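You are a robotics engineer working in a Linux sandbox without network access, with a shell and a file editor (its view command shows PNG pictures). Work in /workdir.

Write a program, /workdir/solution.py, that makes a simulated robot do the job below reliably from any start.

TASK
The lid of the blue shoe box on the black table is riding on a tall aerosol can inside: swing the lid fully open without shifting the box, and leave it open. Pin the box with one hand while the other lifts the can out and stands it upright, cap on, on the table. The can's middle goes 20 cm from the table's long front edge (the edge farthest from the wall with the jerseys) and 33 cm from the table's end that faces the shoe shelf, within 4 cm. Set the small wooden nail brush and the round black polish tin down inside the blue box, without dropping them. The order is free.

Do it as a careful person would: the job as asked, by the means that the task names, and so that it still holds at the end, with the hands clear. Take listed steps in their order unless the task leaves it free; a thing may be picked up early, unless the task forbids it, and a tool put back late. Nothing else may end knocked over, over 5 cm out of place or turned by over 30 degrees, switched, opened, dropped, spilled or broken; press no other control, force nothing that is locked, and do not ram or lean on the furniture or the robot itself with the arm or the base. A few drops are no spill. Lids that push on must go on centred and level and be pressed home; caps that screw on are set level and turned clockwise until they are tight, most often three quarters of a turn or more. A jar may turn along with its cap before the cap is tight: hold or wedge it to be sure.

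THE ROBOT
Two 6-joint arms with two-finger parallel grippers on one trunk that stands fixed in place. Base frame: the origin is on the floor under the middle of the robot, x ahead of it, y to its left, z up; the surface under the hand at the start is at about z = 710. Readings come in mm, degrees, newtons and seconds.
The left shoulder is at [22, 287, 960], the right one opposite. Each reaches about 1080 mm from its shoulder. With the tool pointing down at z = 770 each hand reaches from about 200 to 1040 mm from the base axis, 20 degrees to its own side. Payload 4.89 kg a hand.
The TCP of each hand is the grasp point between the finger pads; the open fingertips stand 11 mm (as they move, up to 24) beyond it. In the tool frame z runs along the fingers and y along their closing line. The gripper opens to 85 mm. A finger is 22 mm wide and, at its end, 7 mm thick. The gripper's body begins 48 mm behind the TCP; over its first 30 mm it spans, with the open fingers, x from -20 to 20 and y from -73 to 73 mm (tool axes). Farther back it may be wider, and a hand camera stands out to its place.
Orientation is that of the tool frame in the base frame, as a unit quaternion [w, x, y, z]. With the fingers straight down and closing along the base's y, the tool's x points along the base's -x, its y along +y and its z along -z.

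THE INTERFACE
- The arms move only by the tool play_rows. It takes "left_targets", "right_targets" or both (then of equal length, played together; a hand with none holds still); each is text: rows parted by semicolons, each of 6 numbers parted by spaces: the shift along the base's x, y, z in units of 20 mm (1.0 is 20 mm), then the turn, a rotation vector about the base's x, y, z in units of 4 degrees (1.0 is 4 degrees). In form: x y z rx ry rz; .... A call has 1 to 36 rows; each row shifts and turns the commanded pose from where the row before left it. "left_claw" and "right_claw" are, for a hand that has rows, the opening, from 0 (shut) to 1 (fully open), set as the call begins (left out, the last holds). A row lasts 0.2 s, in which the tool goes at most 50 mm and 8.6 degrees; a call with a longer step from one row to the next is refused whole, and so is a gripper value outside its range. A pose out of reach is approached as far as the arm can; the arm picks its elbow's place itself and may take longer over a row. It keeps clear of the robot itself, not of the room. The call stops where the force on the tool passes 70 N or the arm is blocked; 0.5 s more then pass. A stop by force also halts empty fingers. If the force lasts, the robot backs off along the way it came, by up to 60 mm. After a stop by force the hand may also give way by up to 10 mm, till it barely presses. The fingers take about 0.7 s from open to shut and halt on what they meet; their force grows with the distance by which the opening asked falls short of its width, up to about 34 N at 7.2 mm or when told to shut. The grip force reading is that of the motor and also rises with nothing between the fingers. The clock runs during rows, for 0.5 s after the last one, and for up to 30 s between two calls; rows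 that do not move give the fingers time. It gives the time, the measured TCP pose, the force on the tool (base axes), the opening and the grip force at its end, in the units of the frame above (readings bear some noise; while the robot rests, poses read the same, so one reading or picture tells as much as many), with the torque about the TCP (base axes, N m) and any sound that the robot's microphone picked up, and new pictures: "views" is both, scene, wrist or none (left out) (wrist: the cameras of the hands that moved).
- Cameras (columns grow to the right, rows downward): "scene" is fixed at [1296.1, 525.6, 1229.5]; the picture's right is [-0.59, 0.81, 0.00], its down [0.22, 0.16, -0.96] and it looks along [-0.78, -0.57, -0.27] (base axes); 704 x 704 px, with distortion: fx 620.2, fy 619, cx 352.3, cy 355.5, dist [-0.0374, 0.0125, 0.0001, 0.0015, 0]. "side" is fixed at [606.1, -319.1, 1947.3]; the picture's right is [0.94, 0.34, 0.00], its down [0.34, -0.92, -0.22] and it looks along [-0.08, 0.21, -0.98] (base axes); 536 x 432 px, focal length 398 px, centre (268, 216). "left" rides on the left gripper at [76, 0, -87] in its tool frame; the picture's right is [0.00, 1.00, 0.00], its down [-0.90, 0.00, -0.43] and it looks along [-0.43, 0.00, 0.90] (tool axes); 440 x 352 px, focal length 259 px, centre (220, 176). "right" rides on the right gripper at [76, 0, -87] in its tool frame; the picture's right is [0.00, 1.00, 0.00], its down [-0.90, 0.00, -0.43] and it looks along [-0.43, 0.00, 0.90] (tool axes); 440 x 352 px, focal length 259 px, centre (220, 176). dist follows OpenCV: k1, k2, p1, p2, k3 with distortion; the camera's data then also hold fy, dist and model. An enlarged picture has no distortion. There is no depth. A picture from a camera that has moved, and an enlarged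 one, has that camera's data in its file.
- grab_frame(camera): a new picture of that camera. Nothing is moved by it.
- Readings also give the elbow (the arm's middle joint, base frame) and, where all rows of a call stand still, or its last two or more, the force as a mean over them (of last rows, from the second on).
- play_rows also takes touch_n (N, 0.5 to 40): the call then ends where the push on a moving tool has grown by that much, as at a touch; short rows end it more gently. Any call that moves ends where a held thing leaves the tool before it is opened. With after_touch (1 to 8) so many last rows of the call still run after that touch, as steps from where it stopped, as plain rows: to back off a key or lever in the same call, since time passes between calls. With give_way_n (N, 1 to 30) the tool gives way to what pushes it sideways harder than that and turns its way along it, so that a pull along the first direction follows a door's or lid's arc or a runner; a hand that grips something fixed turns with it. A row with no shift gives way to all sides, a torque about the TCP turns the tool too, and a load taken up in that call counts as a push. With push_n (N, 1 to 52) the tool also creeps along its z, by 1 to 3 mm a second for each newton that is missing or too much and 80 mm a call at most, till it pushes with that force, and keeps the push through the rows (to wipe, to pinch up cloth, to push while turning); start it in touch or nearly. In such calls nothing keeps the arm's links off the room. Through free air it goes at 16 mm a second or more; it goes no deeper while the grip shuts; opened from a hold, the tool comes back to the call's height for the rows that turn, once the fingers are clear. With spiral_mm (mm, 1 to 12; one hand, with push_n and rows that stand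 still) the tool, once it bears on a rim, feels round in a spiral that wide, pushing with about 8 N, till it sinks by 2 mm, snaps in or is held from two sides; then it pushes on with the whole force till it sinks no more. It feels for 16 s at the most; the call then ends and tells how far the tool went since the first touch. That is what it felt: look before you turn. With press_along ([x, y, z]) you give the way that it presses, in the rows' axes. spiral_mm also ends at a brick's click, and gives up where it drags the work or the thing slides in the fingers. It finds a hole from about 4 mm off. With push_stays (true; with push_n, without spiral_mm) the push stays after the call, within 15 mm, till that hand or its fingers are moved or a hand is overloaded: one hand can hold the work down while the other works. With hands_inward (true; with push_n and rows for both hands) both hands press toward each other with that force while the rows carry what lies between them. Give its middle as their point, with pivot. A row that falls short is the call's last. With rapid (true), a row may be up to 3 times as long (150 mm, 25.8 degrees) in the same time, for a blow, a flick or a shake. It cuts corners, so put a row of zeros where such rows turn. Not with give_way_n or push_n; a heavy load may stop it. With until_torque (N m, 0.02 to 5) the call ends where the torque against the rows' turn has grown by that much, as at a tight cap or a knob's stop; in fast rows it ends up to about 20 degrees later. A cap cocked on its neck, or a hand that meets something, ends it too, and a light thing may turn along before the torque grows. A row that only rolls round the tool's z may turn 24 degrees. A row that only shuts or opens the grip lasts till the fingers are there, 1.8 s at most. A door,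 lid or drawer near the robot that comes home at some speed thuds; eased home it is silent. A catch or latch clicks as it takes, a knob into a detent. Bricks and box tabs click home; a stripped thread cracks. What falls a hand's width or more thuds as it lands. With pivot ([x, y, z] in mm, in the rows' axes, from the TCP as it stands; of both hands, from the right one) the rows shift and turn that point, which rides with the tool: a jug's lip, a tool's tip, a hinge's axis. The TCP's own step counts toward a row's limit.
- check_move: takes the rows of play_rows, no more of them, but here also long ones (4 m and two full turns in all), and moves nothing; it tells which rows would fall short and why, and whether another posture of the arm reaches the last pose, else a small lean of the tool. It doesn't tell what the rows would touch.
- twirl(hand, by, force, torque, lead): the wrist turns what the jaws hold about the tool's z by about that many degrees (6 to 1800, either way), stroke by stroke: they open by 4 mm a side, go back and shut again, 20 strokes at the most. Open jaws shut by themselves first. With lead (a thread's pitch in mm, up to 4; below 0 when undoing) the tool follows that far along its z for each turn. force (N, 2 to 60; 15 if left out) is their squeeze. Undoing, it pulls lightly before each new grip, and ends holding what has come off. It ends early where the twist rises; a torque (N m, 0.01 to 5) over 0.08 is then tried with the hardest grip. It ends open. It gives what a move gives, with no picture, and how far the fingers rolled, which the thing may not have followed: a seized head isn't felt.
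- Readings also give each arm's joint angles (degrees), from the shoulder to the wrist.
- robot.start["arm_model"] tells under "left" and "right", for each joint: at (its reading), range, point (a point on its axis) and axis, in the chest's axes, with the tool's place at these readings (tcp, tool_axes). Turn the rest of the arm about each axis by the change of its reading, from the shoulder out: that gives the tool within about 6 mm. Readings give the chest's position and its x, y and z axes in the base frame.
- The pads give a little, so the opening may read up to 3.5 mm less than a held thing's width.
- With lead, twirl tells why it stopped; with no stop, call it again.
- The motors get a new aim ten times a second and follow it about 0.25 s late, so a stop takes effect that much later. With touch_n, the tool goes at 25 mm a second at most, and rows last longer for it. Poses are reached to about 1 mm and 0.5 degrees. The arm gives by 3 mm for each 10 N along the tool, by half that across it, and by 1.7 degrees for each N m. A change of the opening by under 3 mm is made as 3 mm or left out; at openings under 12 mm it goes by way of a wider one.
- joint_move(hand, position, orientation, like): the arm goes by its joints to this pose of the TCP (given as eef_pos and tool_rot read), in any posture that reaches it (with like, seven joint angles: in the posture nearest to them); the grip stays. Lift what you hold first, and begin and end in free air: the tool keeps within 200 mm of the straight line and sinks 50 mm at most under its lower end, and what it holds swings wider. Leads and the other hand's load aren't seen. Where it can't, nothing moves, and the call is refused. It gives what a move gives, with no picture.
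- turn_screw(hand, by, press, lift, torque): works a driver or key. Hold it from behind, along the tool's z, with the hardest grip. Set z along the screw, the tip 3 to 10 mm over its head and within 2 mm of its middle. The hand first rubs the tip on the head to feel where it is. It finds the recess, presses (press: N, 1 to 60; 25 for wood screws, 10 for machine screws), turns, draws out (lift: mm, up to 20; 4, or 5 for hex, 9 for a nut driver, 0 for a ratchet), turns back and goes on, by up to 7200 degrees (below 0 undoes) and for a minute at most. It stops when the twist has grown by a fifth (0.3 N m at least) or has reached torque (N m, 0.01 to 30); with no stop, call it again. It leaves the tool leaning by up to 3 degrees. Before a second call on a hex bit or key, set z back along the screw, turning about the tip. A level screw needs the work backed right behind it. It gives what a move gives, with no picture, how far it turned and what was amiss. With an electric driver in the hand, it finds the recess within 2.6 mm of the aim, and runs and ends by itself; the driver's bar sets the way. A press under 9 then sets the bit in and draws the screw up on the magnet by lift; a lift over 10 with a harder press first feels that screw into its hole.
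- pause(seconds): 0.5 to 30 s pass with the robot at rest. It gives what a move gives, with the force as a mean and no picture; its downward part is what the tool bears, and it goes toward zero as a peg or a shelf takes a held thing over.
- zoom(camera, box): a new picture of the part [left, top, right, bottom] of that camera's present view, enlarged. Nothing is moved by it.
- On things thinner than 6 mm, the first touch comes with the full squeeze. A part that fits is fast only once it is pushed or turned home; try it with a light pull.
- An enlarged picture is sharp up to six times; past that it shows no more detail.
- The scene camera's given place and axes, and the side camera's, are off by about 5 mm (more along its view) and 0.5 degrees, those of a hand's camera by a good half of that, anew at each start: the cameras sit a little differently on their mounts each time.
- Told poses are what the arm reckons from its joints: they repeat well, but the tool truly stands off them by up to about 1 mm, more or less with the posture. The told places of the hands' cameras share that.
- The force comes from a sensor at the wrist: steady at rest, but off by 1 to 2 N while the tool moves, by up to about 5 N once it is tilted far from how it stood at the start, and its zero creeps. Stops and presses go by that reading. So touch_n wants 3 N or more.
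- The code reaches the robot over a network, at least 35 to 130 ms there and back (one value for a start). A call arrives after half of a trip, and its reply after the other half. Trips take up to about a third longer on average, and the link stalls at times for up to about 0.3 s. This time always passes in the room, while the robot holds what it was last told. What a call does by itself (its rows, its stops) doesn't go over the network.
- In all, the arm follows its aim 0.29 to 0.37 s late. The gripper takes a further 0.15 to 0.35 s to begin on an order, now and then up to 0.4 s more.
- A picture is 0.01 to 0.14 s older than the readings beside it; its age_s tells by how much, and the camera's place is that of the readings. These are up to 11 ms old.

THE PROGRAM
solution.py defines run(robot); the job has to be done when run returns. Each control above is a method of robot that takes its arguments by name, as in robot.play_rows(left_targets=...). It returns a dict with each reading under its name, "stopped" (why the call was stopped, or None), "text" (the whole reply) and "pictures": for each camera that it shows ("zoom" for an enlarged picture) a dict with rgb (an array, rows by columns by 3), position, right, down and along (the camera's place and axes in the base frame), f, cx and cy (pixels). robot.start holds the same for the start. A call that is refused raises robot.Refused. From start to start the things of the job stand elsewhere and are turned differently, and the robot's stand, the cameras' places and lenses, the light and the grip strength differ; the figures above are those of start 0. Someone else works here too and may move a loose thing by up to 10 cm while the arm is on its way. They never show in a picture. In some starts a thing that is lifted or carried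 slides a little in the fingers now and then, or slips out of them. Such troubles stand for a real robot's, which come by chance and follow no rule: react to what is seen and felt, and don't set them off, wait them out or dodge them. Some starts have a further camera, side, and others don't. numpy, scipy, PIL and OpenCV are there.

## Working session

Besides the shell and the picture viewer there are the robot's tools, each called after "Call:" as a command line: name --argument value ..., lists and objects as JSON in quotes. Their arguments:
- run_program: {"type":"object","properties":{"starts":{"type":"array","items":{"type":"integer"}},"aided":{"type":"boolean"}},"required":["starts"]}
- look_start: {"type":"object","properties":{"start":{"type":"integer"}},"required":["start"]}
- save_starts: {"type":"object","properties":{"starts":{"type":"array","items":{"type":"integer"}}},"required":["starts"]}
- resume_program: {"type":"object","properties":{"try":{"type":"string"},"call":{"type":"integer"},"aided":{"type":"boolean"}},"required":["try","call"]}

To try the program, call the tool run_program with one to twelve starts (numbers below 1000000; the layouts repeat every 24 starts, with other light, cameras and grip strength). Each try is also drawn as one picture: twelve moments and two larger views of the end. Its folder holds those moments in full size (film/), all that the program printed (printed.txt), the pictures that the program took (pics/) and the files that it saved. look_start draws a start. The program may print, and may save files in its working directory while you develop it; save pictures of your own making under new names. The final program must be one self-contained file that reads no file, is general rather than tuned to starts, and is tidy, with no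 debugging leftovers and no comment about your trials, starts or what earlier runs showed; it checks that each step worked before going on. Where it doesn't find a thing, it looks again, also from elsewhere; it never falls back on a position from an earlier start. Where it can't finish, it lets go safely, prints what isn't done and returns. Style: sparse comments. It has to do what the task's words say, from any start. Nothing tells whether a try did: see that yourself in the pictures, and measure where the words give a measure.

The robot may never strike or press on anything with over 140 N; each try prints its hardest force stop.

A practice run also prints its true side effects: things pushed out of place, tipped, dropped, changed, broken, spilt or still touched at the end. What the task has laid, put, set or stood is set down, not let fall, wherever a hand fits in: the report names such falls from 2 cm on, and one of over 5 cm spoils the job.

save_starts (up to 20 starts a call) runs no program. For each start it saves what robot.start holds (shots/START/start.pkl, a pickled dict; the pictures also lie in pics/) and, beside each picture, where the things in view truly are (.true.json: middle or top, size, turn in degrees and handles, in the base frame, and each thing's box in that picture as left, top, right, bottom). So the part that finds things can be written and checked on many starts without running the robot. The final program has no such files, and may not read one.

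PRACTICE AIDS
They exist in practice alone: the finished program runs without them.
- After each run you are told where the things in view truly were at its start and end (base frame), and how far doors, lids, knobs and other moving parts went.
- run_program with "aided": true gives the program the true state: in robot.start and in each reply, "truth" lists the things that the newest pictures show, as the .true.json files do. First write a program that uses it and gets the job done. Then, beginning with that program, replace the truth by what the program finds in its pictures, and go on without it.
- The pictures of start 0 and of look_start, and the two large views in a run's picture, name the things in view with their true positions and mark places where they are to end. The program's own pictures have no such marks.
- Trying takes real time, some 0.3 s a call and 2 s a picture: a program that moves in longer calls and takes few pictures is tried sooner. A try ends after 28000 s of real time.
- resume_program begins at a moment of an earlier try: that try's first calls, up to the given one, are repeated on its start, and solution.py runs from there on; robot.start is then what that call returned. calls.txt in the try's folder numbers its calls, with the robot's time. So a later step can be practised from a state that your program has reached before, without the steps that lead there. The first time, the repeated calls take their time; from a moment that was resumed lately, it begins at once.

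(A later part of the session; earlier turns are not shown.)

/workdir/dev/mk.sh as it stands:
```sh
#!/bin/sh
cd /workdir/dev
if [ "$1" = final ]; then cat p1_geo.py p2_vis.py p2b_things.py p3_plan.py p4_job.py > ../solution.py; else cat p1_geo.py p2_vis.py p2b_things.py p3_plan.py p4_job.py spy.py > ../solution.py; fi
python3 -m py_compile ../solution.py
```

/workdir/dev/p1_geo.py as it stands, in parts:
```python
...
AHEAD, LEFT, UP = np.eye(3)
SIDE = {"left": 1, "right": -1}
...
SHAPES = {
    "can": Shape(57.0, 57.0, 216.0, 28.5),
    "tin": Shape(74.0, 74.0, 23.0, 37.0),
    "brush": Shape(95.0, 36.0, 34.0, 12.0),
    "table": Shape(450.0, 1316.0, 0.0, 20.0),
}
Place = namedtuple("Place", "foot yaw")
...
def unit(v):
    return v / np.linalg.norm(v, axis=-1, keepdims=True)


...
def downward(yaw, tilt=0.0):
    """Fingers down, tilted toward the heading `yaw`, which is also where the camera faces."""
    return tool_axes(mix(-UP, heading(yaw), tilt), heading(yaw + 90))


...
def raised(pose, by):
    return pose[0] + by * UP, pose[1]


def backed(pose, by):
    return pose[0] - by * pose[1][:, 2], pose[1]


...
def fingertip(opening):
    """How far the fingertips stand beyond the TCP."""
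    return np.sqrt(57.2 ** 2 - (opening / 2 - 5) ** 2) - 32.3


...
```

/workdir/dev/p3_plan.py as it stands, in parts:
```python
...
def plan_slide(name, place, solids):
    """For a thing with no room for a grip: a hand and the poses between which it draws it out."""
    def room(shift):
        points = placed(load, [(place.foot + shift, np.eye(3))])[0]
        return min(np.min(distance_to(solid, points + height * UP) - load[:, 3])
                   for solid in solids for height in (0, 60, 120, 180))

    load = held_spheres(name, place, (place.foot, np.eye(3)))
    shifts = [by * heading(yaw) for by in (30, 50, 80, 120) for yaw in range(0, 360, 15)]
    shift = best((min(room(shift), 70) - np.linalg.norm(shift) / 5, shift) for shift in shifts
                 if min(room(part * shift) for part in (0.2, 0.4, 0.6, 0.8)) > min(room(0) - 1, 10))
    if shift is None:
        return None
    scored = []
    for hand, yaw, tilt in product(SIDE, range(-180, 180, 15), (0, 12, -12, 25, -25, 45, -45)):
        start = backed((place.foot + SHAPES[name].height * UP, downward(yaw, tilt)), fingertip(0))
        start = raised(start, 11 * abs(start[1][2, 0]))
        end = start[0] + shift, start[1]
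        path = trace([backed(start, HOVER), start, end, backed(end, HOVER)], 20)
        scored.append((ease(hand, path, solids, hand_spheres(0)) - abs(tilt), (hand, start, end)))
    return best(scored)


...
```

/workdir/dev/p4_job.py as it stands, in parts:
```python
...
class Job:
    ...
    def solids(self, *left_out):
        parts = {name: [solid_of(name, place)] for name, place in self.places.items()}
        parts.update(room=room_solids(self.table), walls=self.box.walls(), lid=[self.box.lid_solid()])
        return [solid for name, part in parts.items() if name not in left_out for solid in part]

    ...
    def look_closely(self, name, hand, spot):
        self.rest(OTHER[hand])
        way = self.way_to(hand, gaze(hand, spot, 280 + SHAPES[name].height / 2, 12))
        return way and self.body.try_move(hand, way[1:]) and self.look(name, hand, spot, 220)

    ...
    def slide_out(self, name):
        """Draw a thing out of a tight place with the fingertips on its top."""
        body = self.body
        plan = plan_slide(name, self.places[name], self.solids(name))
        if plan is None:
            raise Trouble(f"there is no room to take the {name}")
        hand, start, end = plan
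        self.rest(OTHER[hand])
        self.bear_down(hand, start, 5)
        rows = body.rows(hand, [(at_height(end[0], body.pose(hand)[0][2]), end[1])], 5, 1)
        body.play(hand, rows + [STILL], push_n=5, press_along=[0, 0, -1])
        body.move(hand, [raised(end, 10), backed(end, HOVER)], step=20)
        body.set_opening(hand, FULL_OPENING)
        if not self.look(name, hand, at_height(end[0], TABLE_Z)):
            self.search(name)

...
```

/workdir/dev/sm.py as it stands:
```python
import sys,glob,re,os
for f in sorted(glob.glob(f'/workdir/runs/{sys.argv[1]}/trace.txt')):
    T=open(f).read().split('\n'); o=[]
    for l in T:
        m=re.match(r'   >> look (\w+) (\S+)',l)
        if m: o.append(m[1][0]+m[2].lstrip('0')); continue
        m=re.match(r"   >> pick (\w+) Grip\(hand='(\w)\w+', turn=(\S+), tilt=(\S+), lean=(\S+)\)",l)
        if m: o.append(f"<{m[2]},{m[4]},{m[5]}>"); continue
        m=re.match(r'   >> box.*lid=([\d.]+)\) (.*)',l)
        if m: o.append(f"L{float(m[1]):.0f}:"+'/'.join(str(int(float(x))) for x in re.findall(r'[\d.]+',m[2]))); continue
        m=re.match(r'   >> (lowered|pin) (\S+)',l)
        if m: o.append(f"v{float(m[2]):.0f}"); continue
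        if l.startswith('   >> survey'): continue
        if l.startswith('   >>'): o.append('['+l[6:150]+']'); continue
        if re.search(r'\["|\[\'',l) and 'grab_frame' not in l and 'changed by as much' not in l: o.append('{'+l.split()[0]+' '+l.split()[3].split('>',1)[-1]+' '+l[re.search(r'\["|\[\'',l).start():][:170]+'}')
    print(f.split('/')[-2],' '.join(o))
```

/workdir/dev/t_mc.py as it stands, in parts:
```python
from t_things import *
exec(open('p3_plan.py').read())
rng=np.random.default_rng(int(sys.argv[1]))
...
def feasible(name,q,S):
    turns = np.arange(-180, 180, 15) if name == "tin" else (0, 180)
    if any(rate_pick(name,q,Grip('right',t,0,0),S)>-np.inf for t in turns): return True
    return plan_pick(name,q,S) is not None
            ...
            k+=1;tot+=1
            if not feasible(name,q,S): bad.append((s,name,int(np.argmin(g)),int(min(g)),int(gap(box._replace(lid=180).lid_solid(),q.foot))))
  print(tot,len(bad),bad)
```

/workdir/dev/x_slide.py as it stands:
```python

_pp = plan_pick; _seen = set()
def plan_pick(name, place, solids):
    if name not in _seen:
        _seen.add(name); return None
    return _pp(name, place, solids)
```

```bash
cd /workdir/dev; python3 - <<'E'
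s=open('p3_plan.py').read()
s=s.replace('''    scored = []
    for hand, yaw, tilt in product(SIDE, range(-180, 180, 15), (0, 12, -12, 25, -25, 45, -45)):
        start = backed((place.foot + SHAPES[name].height * UP, downward(yaw, tilt)), fingertip(0))
        start = raised(start, 11 * abs(start[1][2, 0]))
        end = start[0] + shift, start[1]
''','''    # Pressed behind its middle, the thing slides without tipping.
    contact = place.foot + SHAPES[name].height * UP - 7 * unit(shift)
    scored = []
    for hand, yaw, tilt in product(SIDE, range(-180, 180, 15), (0, 12, -12, 25, -25, 45, -45)):
        axes = downward(yaw, tilt)
        start = contact - axes @ [11 * np.sign(tilt), 0, fingertip(0)], axes
        end = start[0] + shift, axes
''')
open('p3_plan.py','w').write(s)
s=open('p4_job.py').read()
s=s.replace('''        plan = plan_slide(name, self.places[name], self.solids(name))
''','''        self.look_closely(name, "right", self.places[name].foot)
        plan = plan_slide(name, self.places[name], self.solids(name))
''')
open('p4_job.py','w').write(s)
s=open('t_mc.py').read()
s=s.replace("            if not feasible(name,q,S): bad","""            ok=feasible(name,q,S)
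            for _ in range(2):
                if ok: break
                pl=plan_slide(name,q,S)
                if pl: q=Place(q.foot+pl[2][0]-pl[1][0],q.yaw); ok=feasible(name,q,S); print(s,pl[0],(pl[2][0]-pl[1][0])[:2],round(np.degrees(np.arccos(-pl[1][1][2,2]))),ok,end='; ')
            if not ok: bad""")
open('t_mc.py','w').write(s)
E
python3 -c "
exec(open('p1_geo.py').read()); print(downward(0,12)[:,0])"; python3 t_mc.py 0 | cut -c1-3000 | tail -c 900; ./mk.sh; sed -i 's/_seen = set()/_seen = {"tin"}/' x_slide.py; cat x_slide.py >> ../solution.py
```

```text
[-9.78147601e-01  5.98942664e-17 -2.07911691e-01]
5 True; 16 right [-69.3 -40. ] 25 True; 16 right [-69.3 -40. ] 25 True; 17 right [-26. -15.] 12 True; 17 right [-26.  15.] 12 True; 17 right [-35.4 -35.4] 45 True; 17 right [-43.3 -25. ] 45 True; 17 right [-50.   0.] 45 True; 18 right [-50.   0.] 25 True; 18 right [-48.3  12.9] 25 True; 18 right [-50.   0.] 25 True; 18 right [-50.   0.] 25 True; 18 right [-48.3  12.9] 25 True; 18 right [-48.3 -12.9] 25 True; 18 right [-77.3 -20.7] 25 True; 18 right [-69.3  40. ] 25 True; 18 right [-48.3  12.9] 25 True; 20 right [ 20.7 -77.3] 25 True; 20 right [-56.6 -56.6] 12 True; 21 right [-56.6 -56.6] 0 True; 22 right [-48.3  12.9] 25 True; 22 right [25.  43.3] 0 True; 22 right [-40.  -69.3] 12 True; 22 right [-43.3 -25. ] 25 True; 22 right [25.  43.3] 0 True; 22 right [-48.3 -12.9] 25 True; 960 4 [(14, 'brush', 7, 13, 0), (14, 'brush', 4, 19, 0), (17, 'brush', 4, 18, 158), (17, 'brush', 4, 22, 161)]
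```

Call:
run_program --starts '[18,22]' --aided true

```text
start 18: the program ran to its end; ended at 276 s after 104 calls; force stops 1, the hardest at 70 N; side effects: none; picture: runs/014_start18/film.png
truly, at the start (base frame, mm): shoe box lid middle [662.0, 109.0, 896.0], turned to 33.3 degrees (shut 0.0, open 165.0); shoe box middle [666.0, 108.0, 769.0], turned -19.0 degrees; air freshener can middle [728.0, 87.0, 810.0], turned 71.0 degrees; black table middle [1015.0, 50.0, 355.0], turned -90.0 degrees; nail brush middle [833.0, -203.0, 727.0], turned -97.0 degrees; blue shoe box top [666.0, 108.0, 713.0], turned -19.0 degrees; sealed tin of shoe polish middle [661.0, -234.0, 721.0], turned 8.0 degrees
truly, at the end (base frame, mm): shoe box lid middle [443.0, 183.0, 867.0], turned to 165.0 degrees (shut 0.0, open 165.0); shoe box middle [666.0, 108.0, 769.0], turned -19.0 degrees; air freshener can middle [558.0, 375.0, 807.0], turned 71.0 degrees; black table middle [1015.0, 50.0, 355.0], turned -90.0 degrees; nail brush middle [723.0, 166.0, 730.0], turned -80.0 degrees; blue shoe box top [666.0, 108.0, 713.0], turned -19.0 degrees; sealed tin of shoe polish middle [643.0, 40.0, 724.0], turned -73.0 degrees; lid middle [558.0, 375.0, 900.0], turned 71.0 degrees
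truly, parts that move: shoe box lid turns from 0 (shut) to 165 (open) degrees: 33.3 at the start, 33.3 to 165 on the way, 165 at the end; shoe box lid turns from 0 (shut) to 165 (open) degrees: 33.3 at the start, 33.3 to 165 on the way, 165 at the end; shoe box lid turns from 0 (shut) to 165 (open) degrees: -0 at the start, -0 to -0 on the way, -0 at the end; front short carton flap turns from 0 (shut) to 160 (open) degrees: -0 at the start, -0 to -0 on the way, -0 at the end; left long carton flap turns from 0 (shut) to 160 (open) degrees: 0 at the start, 0 to 0 on the way, 0 at the end; right long carton flap turns from 0 (shut) to 160 (open) degrees: 0 at the start, 0 to 0 on the way, 0 at the end

start 22: the program ran to its end; ended at 331 s after 125 calls; force stops 0; side effects: none; picture: runs/014_start22/film.png
truly, at the start (base frame, mm): shoe box lid middle [686.0, 32.0, 896.0], turned to 33.3 degrees (shut 0.0, open 165.0); shoe box middle [690.0, 32.0, 769.0], turned -3.0 degrees; air freshener can middle [755.0, 29.0, 810.0], turned 87.0 degrees; black table middle [1015.0, 0.0, 355.0], turned -90.0 degrees; nail brush middle [811.0, -252.0, 727.0], turned -72.0 degrees; blue shoe box top [690.0, 32.0, 713.0], turned -3.0 degrees; sealed tin of shoe polish middle [723.0, -352.0, 721.0], turned -92.0 degrees; lid middle [755.0, 29.0, 903.0], turned 87.0 degrees
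truly, at the end (base frame, mm): shoe box lid middle [455.0, 43.0, 867.0], turned to 165.0 degrees (shut 0.0, open 165.0); shoe box middle [690.0, 32.0, 769.0], turned -3.0 degrees; air freshener can middle [558.0, 327.0, 807.0], turned 87.0 degrees; black table middle [1015.0, 0.0, 355.0], turned -90.0 degrees; nail brush middle [695.0, 106.0, 730.0], turned -120.0 degrees; blue shoe box top [690.0, 32.0, 713.0], turned -3.0 degrees; sealed tin of shoe polish middle [688.0, -42.0, 724.0], turned -152.0 degrees; lid middle [558.0, 327.0, 900.0], turned 87.0 degrees
truly, parts that move: shoe box lid turns from 0 (shut) to 165 (open) degrees: 33.3 at the start, 33.3 to 165 on the way, 165 at the end; front short carton flap turns from 0 (shut) to 160 (open) degrees: -0 at the start, -0 to -0 on the way, -0 at the end; shoe box lid turns from 0 (shut) to 165 (open) degrees: 33.3 at the start, 33.3 to 165 on the way, 165 at the end; shoe box lid turns from 0 (shut) to 165 (open) degrees: -0 at the start, -0 to -0 on the way, -0 at the end; left long carton flap turns from 0 (shut) to 160 (open) degrees: 0 at the start, 0 to 0 on the way, 0 at the end; right long carton flap turns from 0 (shut) to 160 (open) degrees: 0 at the start, 0 to 0 on the way, 0 at the end
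```

```bash
cd /workdir; python3 dev/sm.py '014*'; grep -h "slide_out" runs/014_start*/trace.txt | grep "{" | sed 's/pack>bring>pick>slide_out//; s/\["stopped[^]]*\]/TOUCH/' | cut -c1-170
```

```text
014_start18 t.79 b.43 L33:68/57/67/20 L165:82/75/81/75 c.81 v-1 c.69 v1 c.73 t.8 <r,0,0> t.83 t.73 t.31 v1 t.72 b.45 [pick brush None] b.61 v-1 {81 bring>pick>slide_out ['stops so far: 1, the hardest at 70 N', 'stopped in row 6 (right hand): the force on the tool passed its limit at 70 N (the readings are from after the stop); the comman} {82 bring>pick>slide_out ['stops so far: 1, the hardest at 70 N'] } {83 bring>pick>slide_out>set_opening ['stops so far: 1, the hardest at 70 N'] } b.53 <r,0,16> {85 bring>pick>close_in>travel ['stops so far: 1, the hardest at 70 N'] } b.68 {87 bring>pick>close_in>set_opening ['stops so far: 1, the hardest at 70 N'] } {88 bring>pick>close_in ['stops so far: 1, the hardest at 70 N'] } b.67 {90 bring>pick>close_in ['stops so far: 1, the hardest at 70 N'] } b.52 {92 bring>pick>grasp>set_opening ['stops so far: 1, the hardest at 70 N'] {'brush': ((828, -194, 727), -91, 0)}} {93 bring>pick ['stops so far: 1, the hardest at 70 N'] {'brush': ((781, -194, 891), -91, 0)}} {94 bring>travel ['stops so far: 1, the hardest at 70 N'] {'brush': ((723, 165, 900), -80, 0), 'lid': -0.0}} {95 bring>set_down>lower ['stops so far: 1, the hardest at 70 N'] {'brush': ((723, 166, 741), -80, 1)}} v-0 {97 bring>set_down>set_opening ['stops so far: 1, the hardest at 70 N'] } {98 bring ['stops so far: 1, the hardest at 70 N'] } {99 bring>set_opening ['stops so far: 1, the hardest at 70 N'] } b.51 {101 travel ['stops so far: 1, the hardest at 70 N'] {'lid': 165.0}} L165:83/74/83/75 c.66
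014_start22 t.29 t.02 t.0 t.0 t.01 t.85 b.44 L33:76/71/76/44 L166:80/76/79/80 c.95 v-1 c.69 v0 c.74 t.08 t.02 t.01 t.0 t.01 t.85 <r,0,0> t.86 t.77 t.36 v1 t.83 b.43 [pick brush None] b.59 v-1 b.7 <r,0,0> b.71 b.7 b.14 v1 b.45 L166:79/73/81/79 c.52
81 t=219.5 play_rows  r [826.2, -199.9, 769.7] F[0.5, 0.1, 0.0] w0.0 ['stops so far: 1, the hardest at 70 N', 'stopped in row 6 (right hand): the force on the tool passed
102 t=273.2 play_rows  r [783.0, -254.9, 767.6] F[2.4, -0.2, 4.7] w0.0  {'brush': ((781, -253, 727), -72, 0)}
```

```bash
cd /workdir; ls dev; wc -l dev/p*.py; cat dev/mk.sh
```

```text
base.py
cage.py
e1.py
e2.py
e3.py
lg.py
m_left0.png
m_left1.png
m_right0.png
m_right1.png
m_scene0.png
m_scene1.png
mk.sh
moves.py
p1_geo.py
p2_vis.py
p2b_things.py
p3_plan.py
p4_job.py
rect.py
sm.py
spy.py
t2.py
t_box.py
t_can.py
t_dims.py
t_flat.py
t_lat.py
t_lid.py
t_mc.py
t_plan.py
t_things.py
tr.py
v.png
x_slide.py
  254 dev/p1_geo.py
  255 dev/p2_vis.py
  124 dev/p2b_things.py
  272 dev/p3_plan.py
  437 dev/p4_job.py
 1342 total
#!/bin/sh
cd /workdir/dev
if [ "$1" = final ]; then cat p1_geo.py p2_vis.py p2b_things.py p3_plan.py p4_job.py > ../solution.py; else cat p1_geo.py p2_vis.py p2b_things.py p3_plan.py p4_job.py spy.py > ../solution.py; fi
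python3 -m py_compile ../solution.py
```

```bash
cd /workdir; cat dev/p4_job.py
```

```text
# ---------------------------------------------------------------- the robot

STILL = "0 0 0 0 0 0"


class Body:
    """Moves the hands through absolute poses and takes calibrated pictures."""

    def __init__(self, robot):
        self.robot = robot
        self.reading = robot.start
        self.mounts = {hand: np.zeros(6) for hand in SIDE}

    def pose(self, hand):
        w, x, y, z = self.reading[f"{hand}_tool_rot"]
        return np.array(self.reading[f"{hand}_eef_pos"]), Rotation.from_quat([x, y, z, w]).as_matrix()

    def opening(self, hand):
        return self.reading[f"{hand}_gripper_width"]

    def force(self, hand):
        return np.array(self.reading[f"{hand}_ft_force"])

    def rows(self, hand, poses, step, turn):
        path = trace([self.pose(hand), *poses], step, turn)
        return [" ".join(f"{value:.4f}" for value in np.r_[(p1 - p0) / 20, turn_between(r0, r1) / 4])
                for (p0, r0), (p1, r1) in zip(path, path[1:])]

    def play(self, hand, rows, **options):
        """True if all rows were played, False if something stopped the hand."""
        for first in range(0, len(rows), 36):
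            targets = {f"{hand}_targets": "; ".join(rows[first:first + 36])}
            self.reading = self.robot.play_rows(**targets, **options)
            if self.reading["stopped"] or "out of reach" in self.reading["text"]:
                return False
        return True

    def try_move(self, hand, poses, step=30.0, turn=7.0, **options):
        return self.play(hand, self.rows(hand, poses, step, turn) + [STILL], **options)

    def move(self, hand, poses, step=30.0, turn=7.0):
        if not self.try_move(hand, poses, step, turn):
            raise Trouble(f"the {hand} hand was held up: {self.reading['stopped'] or 'out of reach'}")

    def can_follow(self, hand, poses):
        rows = "; ".join(self.rows(hand, poses, 1000, 90)[:36])
        return "fall short" not in self.robot.check_move(**{f"{hand}_targets": rows})["text"]

    def set_opening(self, hand, opening):
        if abs(self.opening(hand) - opening) > 1:
            self.play(hand, [STILL] * 6, **{f"{hand}_claw": opening / FULL_OPENING})

    def lower(self, hand, pose):
        """Go down until something bears the hand or its load; how far above the pose that was."""
        if self.try_move(hand, [raised(pose, 10)], step=5, touch_n=4):
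            self.try_move(hand, [raised(pose, -8)], step=1.2, touch_n=4)
        return self.pose(hand)[0][2] - pose[0][2]

    def view(self, camera):
        picture = self.robot.grab_frame(camera=camera)["pictures"][camera]
        return View.of(picture, camera).adjusted(self.mounts)


# ---------------------------------------------------------------- the job

SMALL_THINGS = ("tin", "brush")
SURE = {"can": 0.42, "tin": 0.3, "brush": 0.35, "table": 0.3, "box": 0.4}
ATTEMPTS = 4
Load = namedtuple("Load", "name spheres taken_at")


class Job:
    def __init__(self, robot):
        self.body = Body(robot)
        self.troubles = (Trouble, robot.Refused)
        self.box = None
        self.table = None
        self.places = {}
        self.loads = {}

    # Getting about

    def solids(self, *left_out):
        parts = {name: [solid_of(name, place)] for name, place in self.places.items()}
        parts.update(room=room_solids(self.table), walls=self.box.walls(), lid=[self.box.lid_solid()])
        return [solid for name, part in parts.items() if name not in left_out for solid in part]

    def way_to(self, hand, goal):
        solids = self.solids() + arm_solids(OTHER[hand], self.body.pose(OTHER[hand]))
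        spheres = hand_spheres(self.body.opening(hand))
        if hand in self.loads:
            spheres = np.vstack([spheres, self.loads[hand].spheres])
        return route(hand, self.body.pose(hand), goal, solids, spheres)

    def travel(self, hand, goal):
        if len(trace([self.body.pose(hand), goal], 3, 1)) == 2:
            return
        way = self.way_to(hand, goal)
        if way is None:
            raise Trouble(f"no clear way for the {hand} hand")
        self.body.move(hand, way[1:])

    def rest(self, *hands):
        for hand in hands or SIDE:
            self.travel(hand, rest_pose(hand))

    # Looking

    def survey(self):
        """Find the box and the table, and from views of the box how the hand cameras sit."""
        body = self.body
        views = [View.of(body.robot.start["pictures"][hand], hand) for hand in SIDE]
        for shift in (0 * UP, 100 * AHEAD, 80 * UP):
            for hand in SIDE:
                position, axes = rest_pose(hand)
                body.move(hand, [(position + shift, axes)])
            views += [body.view(hand) for hand in SIDE]
            box = rough_box([*views, body.view("scene")], LID_ON_CAN)
            box, support, _ = fit_box(box, views, list(SIDE))
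            score, table = find_table(views[2:], box)
            print("survey", box, support, score, table)
            if support.min() > SURE["box"] and score > SURE["table"]:
                break
        else:
            raise Trouble("the box on its table is nowhere to be seen")
        self.box, self.table = box, table
        overviews = views[2:]
        for hand in SIDE:
            for roll in (-90, 0, 90):
                way = self.way_to(hand, gaze(hand, box.point(0, 0, BOX_HEIGHT), 340, 22, roll))
                if way and body.try_move(hand, way[1:]):
                    views.append(body.view(hand))
            self.rest(hand)
        self.box, support, body.mounts = fit_box(box, views, list(SIDE))
        _, self.table = find_table([view.adjusted(body.mounts) for view in overviews], self.box)
        print("surveyed", self.box, support, self.table)

    def look_at_box(self):
        """Find the box and its lid anew; False if the box is not where it was."""
        views = [self.body.view(hand) for hand in SIDE]
        box, support = refit_box(self.box, views)
        as_known = box_support(self.box, views, [warmth(view.rgb) for view in views])
        print("box", box, support * 100, as_known * 100)
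        if (as_known > np.maximum(0.75 * support, SURE["box"])).all():
            return True
        if support.min() < SURE["box"]:
            self.rest()
            views = [self.body.view(hand) for hand in SIDE]
            box, support = refit_box(rough_box([*views, self.body.view("scene")], self.box.lid), views)
            print("box again", box, support)
        if support.min() < SURE["box"]:
            raise Trouble("the box is not clearly seen")
        stayed = all(np.linalg.norm(box.point(0, v, 0) - self.box.point(0, v, 0)) < 8
                     for v in (BOX_V, -BOX_V))
        self.box = (self.box if stayed else box)._replace(lid=min(box.lid, LID_OPEN))
        return stayed

    def look(self, name, hand, middle, reach=130, in_sight=1.0):
        """Look for a thing around a point and note its place; False if it isn't seen."""
        view = self.body.view(hand)
        if name == "can":
            score, place = find_can(view, self.box, middle, reach)
        else:
            score, place = find_lying(name, view, self.box, middle, reach)
        print("look", name, round(score, 2), place)
        if score < in_sight * SURE[name] or any(distance_to(solid, place.foot) < 10 for solid in room_solids(self.table)):
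            return False
        near = self.places.get(name, place).yaw
        self.places[name] = place._replace(yaw=near + (place.yaw - near + 90) % 180 - 90)
        return True

    def look_from_rest(self, name, hand):
        self.rest()
        reach = np.array([SHAPES["table"].length / 2 + 40, SHAPES["table"].width / 2])
        return self.look(name, hand, table_point(self.table, *reach), reach)

    def look_closely(self, name, hand, spot):
        self.rest(OTHER[hand])
        way = self.way_to(hand, gaze(hand, spot, 280 + SHAPES[name].height / 2, 12))
        return way and self.body.try_move(hand, way[1:]) and self.look(name, hand, spot, 220)

    def search(self, name):
        """Look over the whole table, into the box, and from closer by spot after spot."""
        spots = [table_point(self.table, x, y) for y in range(1150, 0, -200) for x in (130, 370)]
        wide = [partial(self.look_from_rest, name, hand) for hand in ("right", "left")]
        inside = [partial(self.look_closely, name, hand, self.box.point(30, 0, WALL)) for hand in SIDE]
        close = [partial(self.look_closely, name, "left" if spot[1] > 0 else "right", spot) for spot in spots]
        if not any(look() for look in (inside + wide if name == "can" else wide + inside) + close):
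            raise Trouble(f"the {name} is nowhere to be seen")
        self.rest()

    # Handling things

    def grasp(self, name, hand, pose):
        self.body.set_opening(hand, 0)
        self.loads[hand] = Load(name, held_spheres(name, self.places.pop(name), pose), pose)
        self.check_hold(hand)

    def holds(self, hand):
        return hand in self.loads and abs(self.body.opening(hand) - SHAPES[self.loads[hand].name].width) < 6

    def check_hold(self, hand):
        if not self.holds(hand):
            raise Trouble(f"the {self.loads[hand].name} is not in the fingers")

    def set_down(self, hand, pose):
        """Lower the load until it is borne, and let go."""
        self.check_hold(hand)
        early = self.body.lower(hand, pose)
        print("lowered", early)
        self.check_hold(hand)
        if early > 25:
            raise Trouble(f"the {self.loads[hand].name} met something on its way down")
        self.body.set_opening(hand, WIDE[self.loads.pop(hand).name])

    def bear_down(self, hand, pose, force):
        """Set the shut fingers on something and leave them pressing on it."""
        body = self.body
        self.travel(hand, backed(pose, 120))
        body.set_opening(hand, 0)
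        body.move(hand, [backed(pose, 20)])
        early = body.lower(hand, pose)
        print("pin", early)
        if abs(early) > 6:
            raise Trouble(f"the {hand} fingers did not land where they should")
        body.play(hand, [STILL] * 8, push_n=force, press_along=[0, 0, -1], push_stays=True)

    def close_in(self, name, grip):
        """Bring the open fingers around the tin or the brush; False if it isn't where it was."""
        body, hand = self.body, grip.hand

        def aim(distance):
            return backed(top_grip(name, self.places[name], grip), distance)

        def still_there(tolerance, in_sight=1.0):
            before = self.places[name]
            if not self.look(name, hand, before.foot, in_sight=in_sight):
                return False
            now = self.places[name]
            return (np.linalg.norm(now.foot - before.foot) < tolerance and abs(now.yaw - before.yaw) < 12
                    and rate_pick(name, now, grip, self.solids(name)) > -np.inf)

        self.rest(OTHER[hand])
        self.travel(hand, aim(HOVER))
        expected = self.places[name]
        if not still_there(15):
            if self.places[name] is expected:
                self.search(name)
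            return False
        hover = aim(HOVER)
        body.set_opening(hand, WIDE[name])
        body.move(hand, [hover, aim(POISED)])
        if still_there(7):
            if body.try_move(hand, [aim(POISED - 10), aim(0)], step=5, touch_n=6) and still_there(10, 0.3):
                return True
        body.move(hand, [backed(body.pose(hand), POISED), hover])
        return False

    def slide_out(self, name):
        """Draw a thing out of a tight place with the fingertips on its top."""
        body = self.body
        self.look_closely(name, "right", self.places[name].foot)
        plan = plan_slide(name, self.places[name], self.solids(name))
        if plan is None:
            raise Trouble(f"there is no room to take the {name}")
        hand, start, end = plan
        self.rest(OTHER[hand])
        self.bear_down(hand, start, 5)
        rows = body.rows(hand, [(at_height(end[0], body.pose(hand)[0][2]), end[1])], 5, 1)
        body.play(hand, rows + [STILL], push_n=5, press_along=[0, 0, -1])
        body.move(hand, [raised(end, 10), backed(end, HOVER)], step=20)
        body.set_opening(hand, FULL_OPENING)
        if not self.look(name, hand, at_height(end[0], TABLE_Z)):
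            self.search(name)

    def pick(self, name):
        for _ in range(2 * ATTEMPTS):
            grip = plan_pick(name, self.places[name], self.solids(name))
            print("pick", name, grip)
            if grip is None:
                self.slide_out(name)
            elif self.close_in(name, grip):
                pose = self.body.pose(grip.hand)
                self.grasp(name, grip.hand, pose)
                self.body.move(grip.hand, [raised(pose, 8), backed(pose, HOVER)], step=20)
                self.check_hold(grip.hand)
                return grip
        raise Trouble(f"the fingers did not get around the {name}")

    def bring(self, name, feet):
        """Take the tin or the brush to the best of the (foot, bonus) choices."""
        grip = self.pick(name)
        hand = grip.hand
        place = plan_set_down(name, grip, feet, self.solids())
        if place is None:
            raise Trouble(f"no room to set the {name} down")
        pose = top_grip(name, place, grip)
        self.travel(hand, raised(pose, HOVER))
        self.set_down(hand, pose)
        self.body.move(hand, [raised(pose, HOVER)], step=20)
        self.body.set_opening(hand, FULL_OPENING)
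        if not self.look(name, hand, place.foot):
            self.search(name)

    def plan_can(self, pin):
        return plan_can(self.places["can"], self.goal(), self.solids("can") + arm_solids("right", pin))

    def goal(self):
        return table_point(self.table, GOAL_FROM_FRONT, GOAL_FROM_END)

    # The steps

    def clear_away(self, name):
        """Move a thing aside if the open lid would come down over it or close to it."""
        def gap(solid, foot):
            return distance_to(solid, at_height(foot, solid.centre[2]))

        self.search(name)
        cover, now = self.box._replace(lid=180).lid_solid(), self.places[name].foot
        if gap(cover, now) > 100:
            return
        feet = [table_point(self.table, x, y) for x in range(100, 401, 50) for y in range(600, 1220, 50)]
        room = [min(gap(solid, foot) for solid in [cover, *self.solids(name, "lid")]) for foot in feet]
        self.bring(name, [(foot, min(free, 180) / 5 - np.linalg.norm(foot - now) / 20)
                          for foot, free in zip(feet, room) if free > 110])

    def open_lid(self):
        for name in SMALL_THINGS:
            self.clear_away(name)
        self.rest()
        for hand, path in lid_swings(self.box, LID_OPEN - 4, self.solids("lid")):
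            way = self.way_to(hand, path[0])
            if way and self.body.can_follow(hand, way[1:] + path[1:]):
                break
        else:
            raise Trouble("no way to reach the lid")
        self.body.move(hand, way[1:])
        if not self.look_at_box():
            raise Trouble("the box has been moved")
        self.travel(hand, path[0])
        self.body.move(hand, path[1:], step=12, turn=4)
        self.box = self.box._replace(lid=LID_OPEN)
        self.rest()
        self.look_at_box()

    def move_can(self):
        body = self.body
        self.search("can")
        pins = pin_poses(self.box, self.places["can"].foot, self.solids("walls"))
        pin = next(filter(self.plan_can, pins), None)
        if pin is None:
            raise Trouble("no way to take the can")
        self.bear_down("right", pin, 7)
        for _ in range(ATTEMPTS):
            before, plan = self.places["can"].foot, self.plan_can(pin)
            if plan is None:
                raise Trouble("no way to take the can")
            start, end, lift = plan
            self.travel("left", backed(start, CAN_APPROACH))
            if not self.look("can", "left", before):
                raise Trouble("the can is not where it was")
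            shift = self.places["can"].foot - before
            if np.linalg.norm(shift) < 8:
                break
        else:
            raise Trouble("the can does not keep still")
        start = start[0] + shift, start[1]
        body.move("left", [backed(start, CAN_APPROACH - 10), start], step=12)
        self.grasp("can", "left", start)
        body.move("left", [raised(start, 10), raised(start, lift)], step=20)
        self.check_hold("left")
        body.move("left", [raised(end, lift)], step=20)
        self.set_down("left", end)
        body.move("left", [backed(body.pose("left"), CAN_APPROACH)], step=12)
        if not self.look("can", "left", self.goal()):
            raise Trouble("the can does not stand where it was set")
        body.move("right", [raised(pin, 120)])
        body.set_opening("right", FULL_OPENING)

    def pack(self, name):
        self.search(name)
        if not self.box.holds(self.places[name].foot):
            self.bring(name, [(self.box.point(u, v, WALL), min(abs(v), 70) / 5)
                              for u, v in product((-35, 0, 35), (-95, -70, -35, 0, 35, 70, 95))])

    def recover(self):
        """Put back what is still held, open both hands and draw them clear."""
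        body = self.body
        for hand in SIDE:
            if self.holds(hand):
                pose = self.loads[hand].taken_at
                self.travel(hand, raised(pose, HOVER))
                self.set_down(hand, pose)
            if self.loads.pop(hand, None):
                body.set_opening(hand, FULL_OPENING)
            if body.pose(hand)[0][2] < TABLE_Z + 400:
                body.try_move(hand, [backed(body.pose(hand), CAN_APPROACH)], step=12)
            body.set_opening(hand, FULL_OPENING)
        self.rest()
        self.look_at_box()

    def undone(self):
        """What the latest sightings leave to be done, as words and the step that does it."""
        steps = {}
        if self.box.lid < LID_OPEN - 8:
            steps["the lid is not fully open"] = self.open_lid
        can = self.places.get("can")
        if can is None or np.linalg.norm(can.foot - self.goal()) > GOAL_TOLERANCE - 8:
            steps["the can does not stand in its place"] = self.move_can
        for name in SMALL_THINGS:
            if name not in self.places or not self.box.holds(self.places[name].foot):
                steps[f"the {name} is not in the box"] = partial(self.pack, name)
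        return steps

    def run(self):
        self.survey()
        for words in self.undone():
            for _ in range(ATTEMPTS):
                step = self.undone().get(words)
                if step is None:
                    break
                try:
                    step()
                except self.troubles as trouble:
                    print(f"Trying again, as {trouble}.")
                    self.recover()
        self.rest()
        self.look_at_box()
        self.look("can", "left", self.goal())
        for words in self.undone():
            print(f"Not done: {words}.")


def run(robot):
    Job(robot).run()
```

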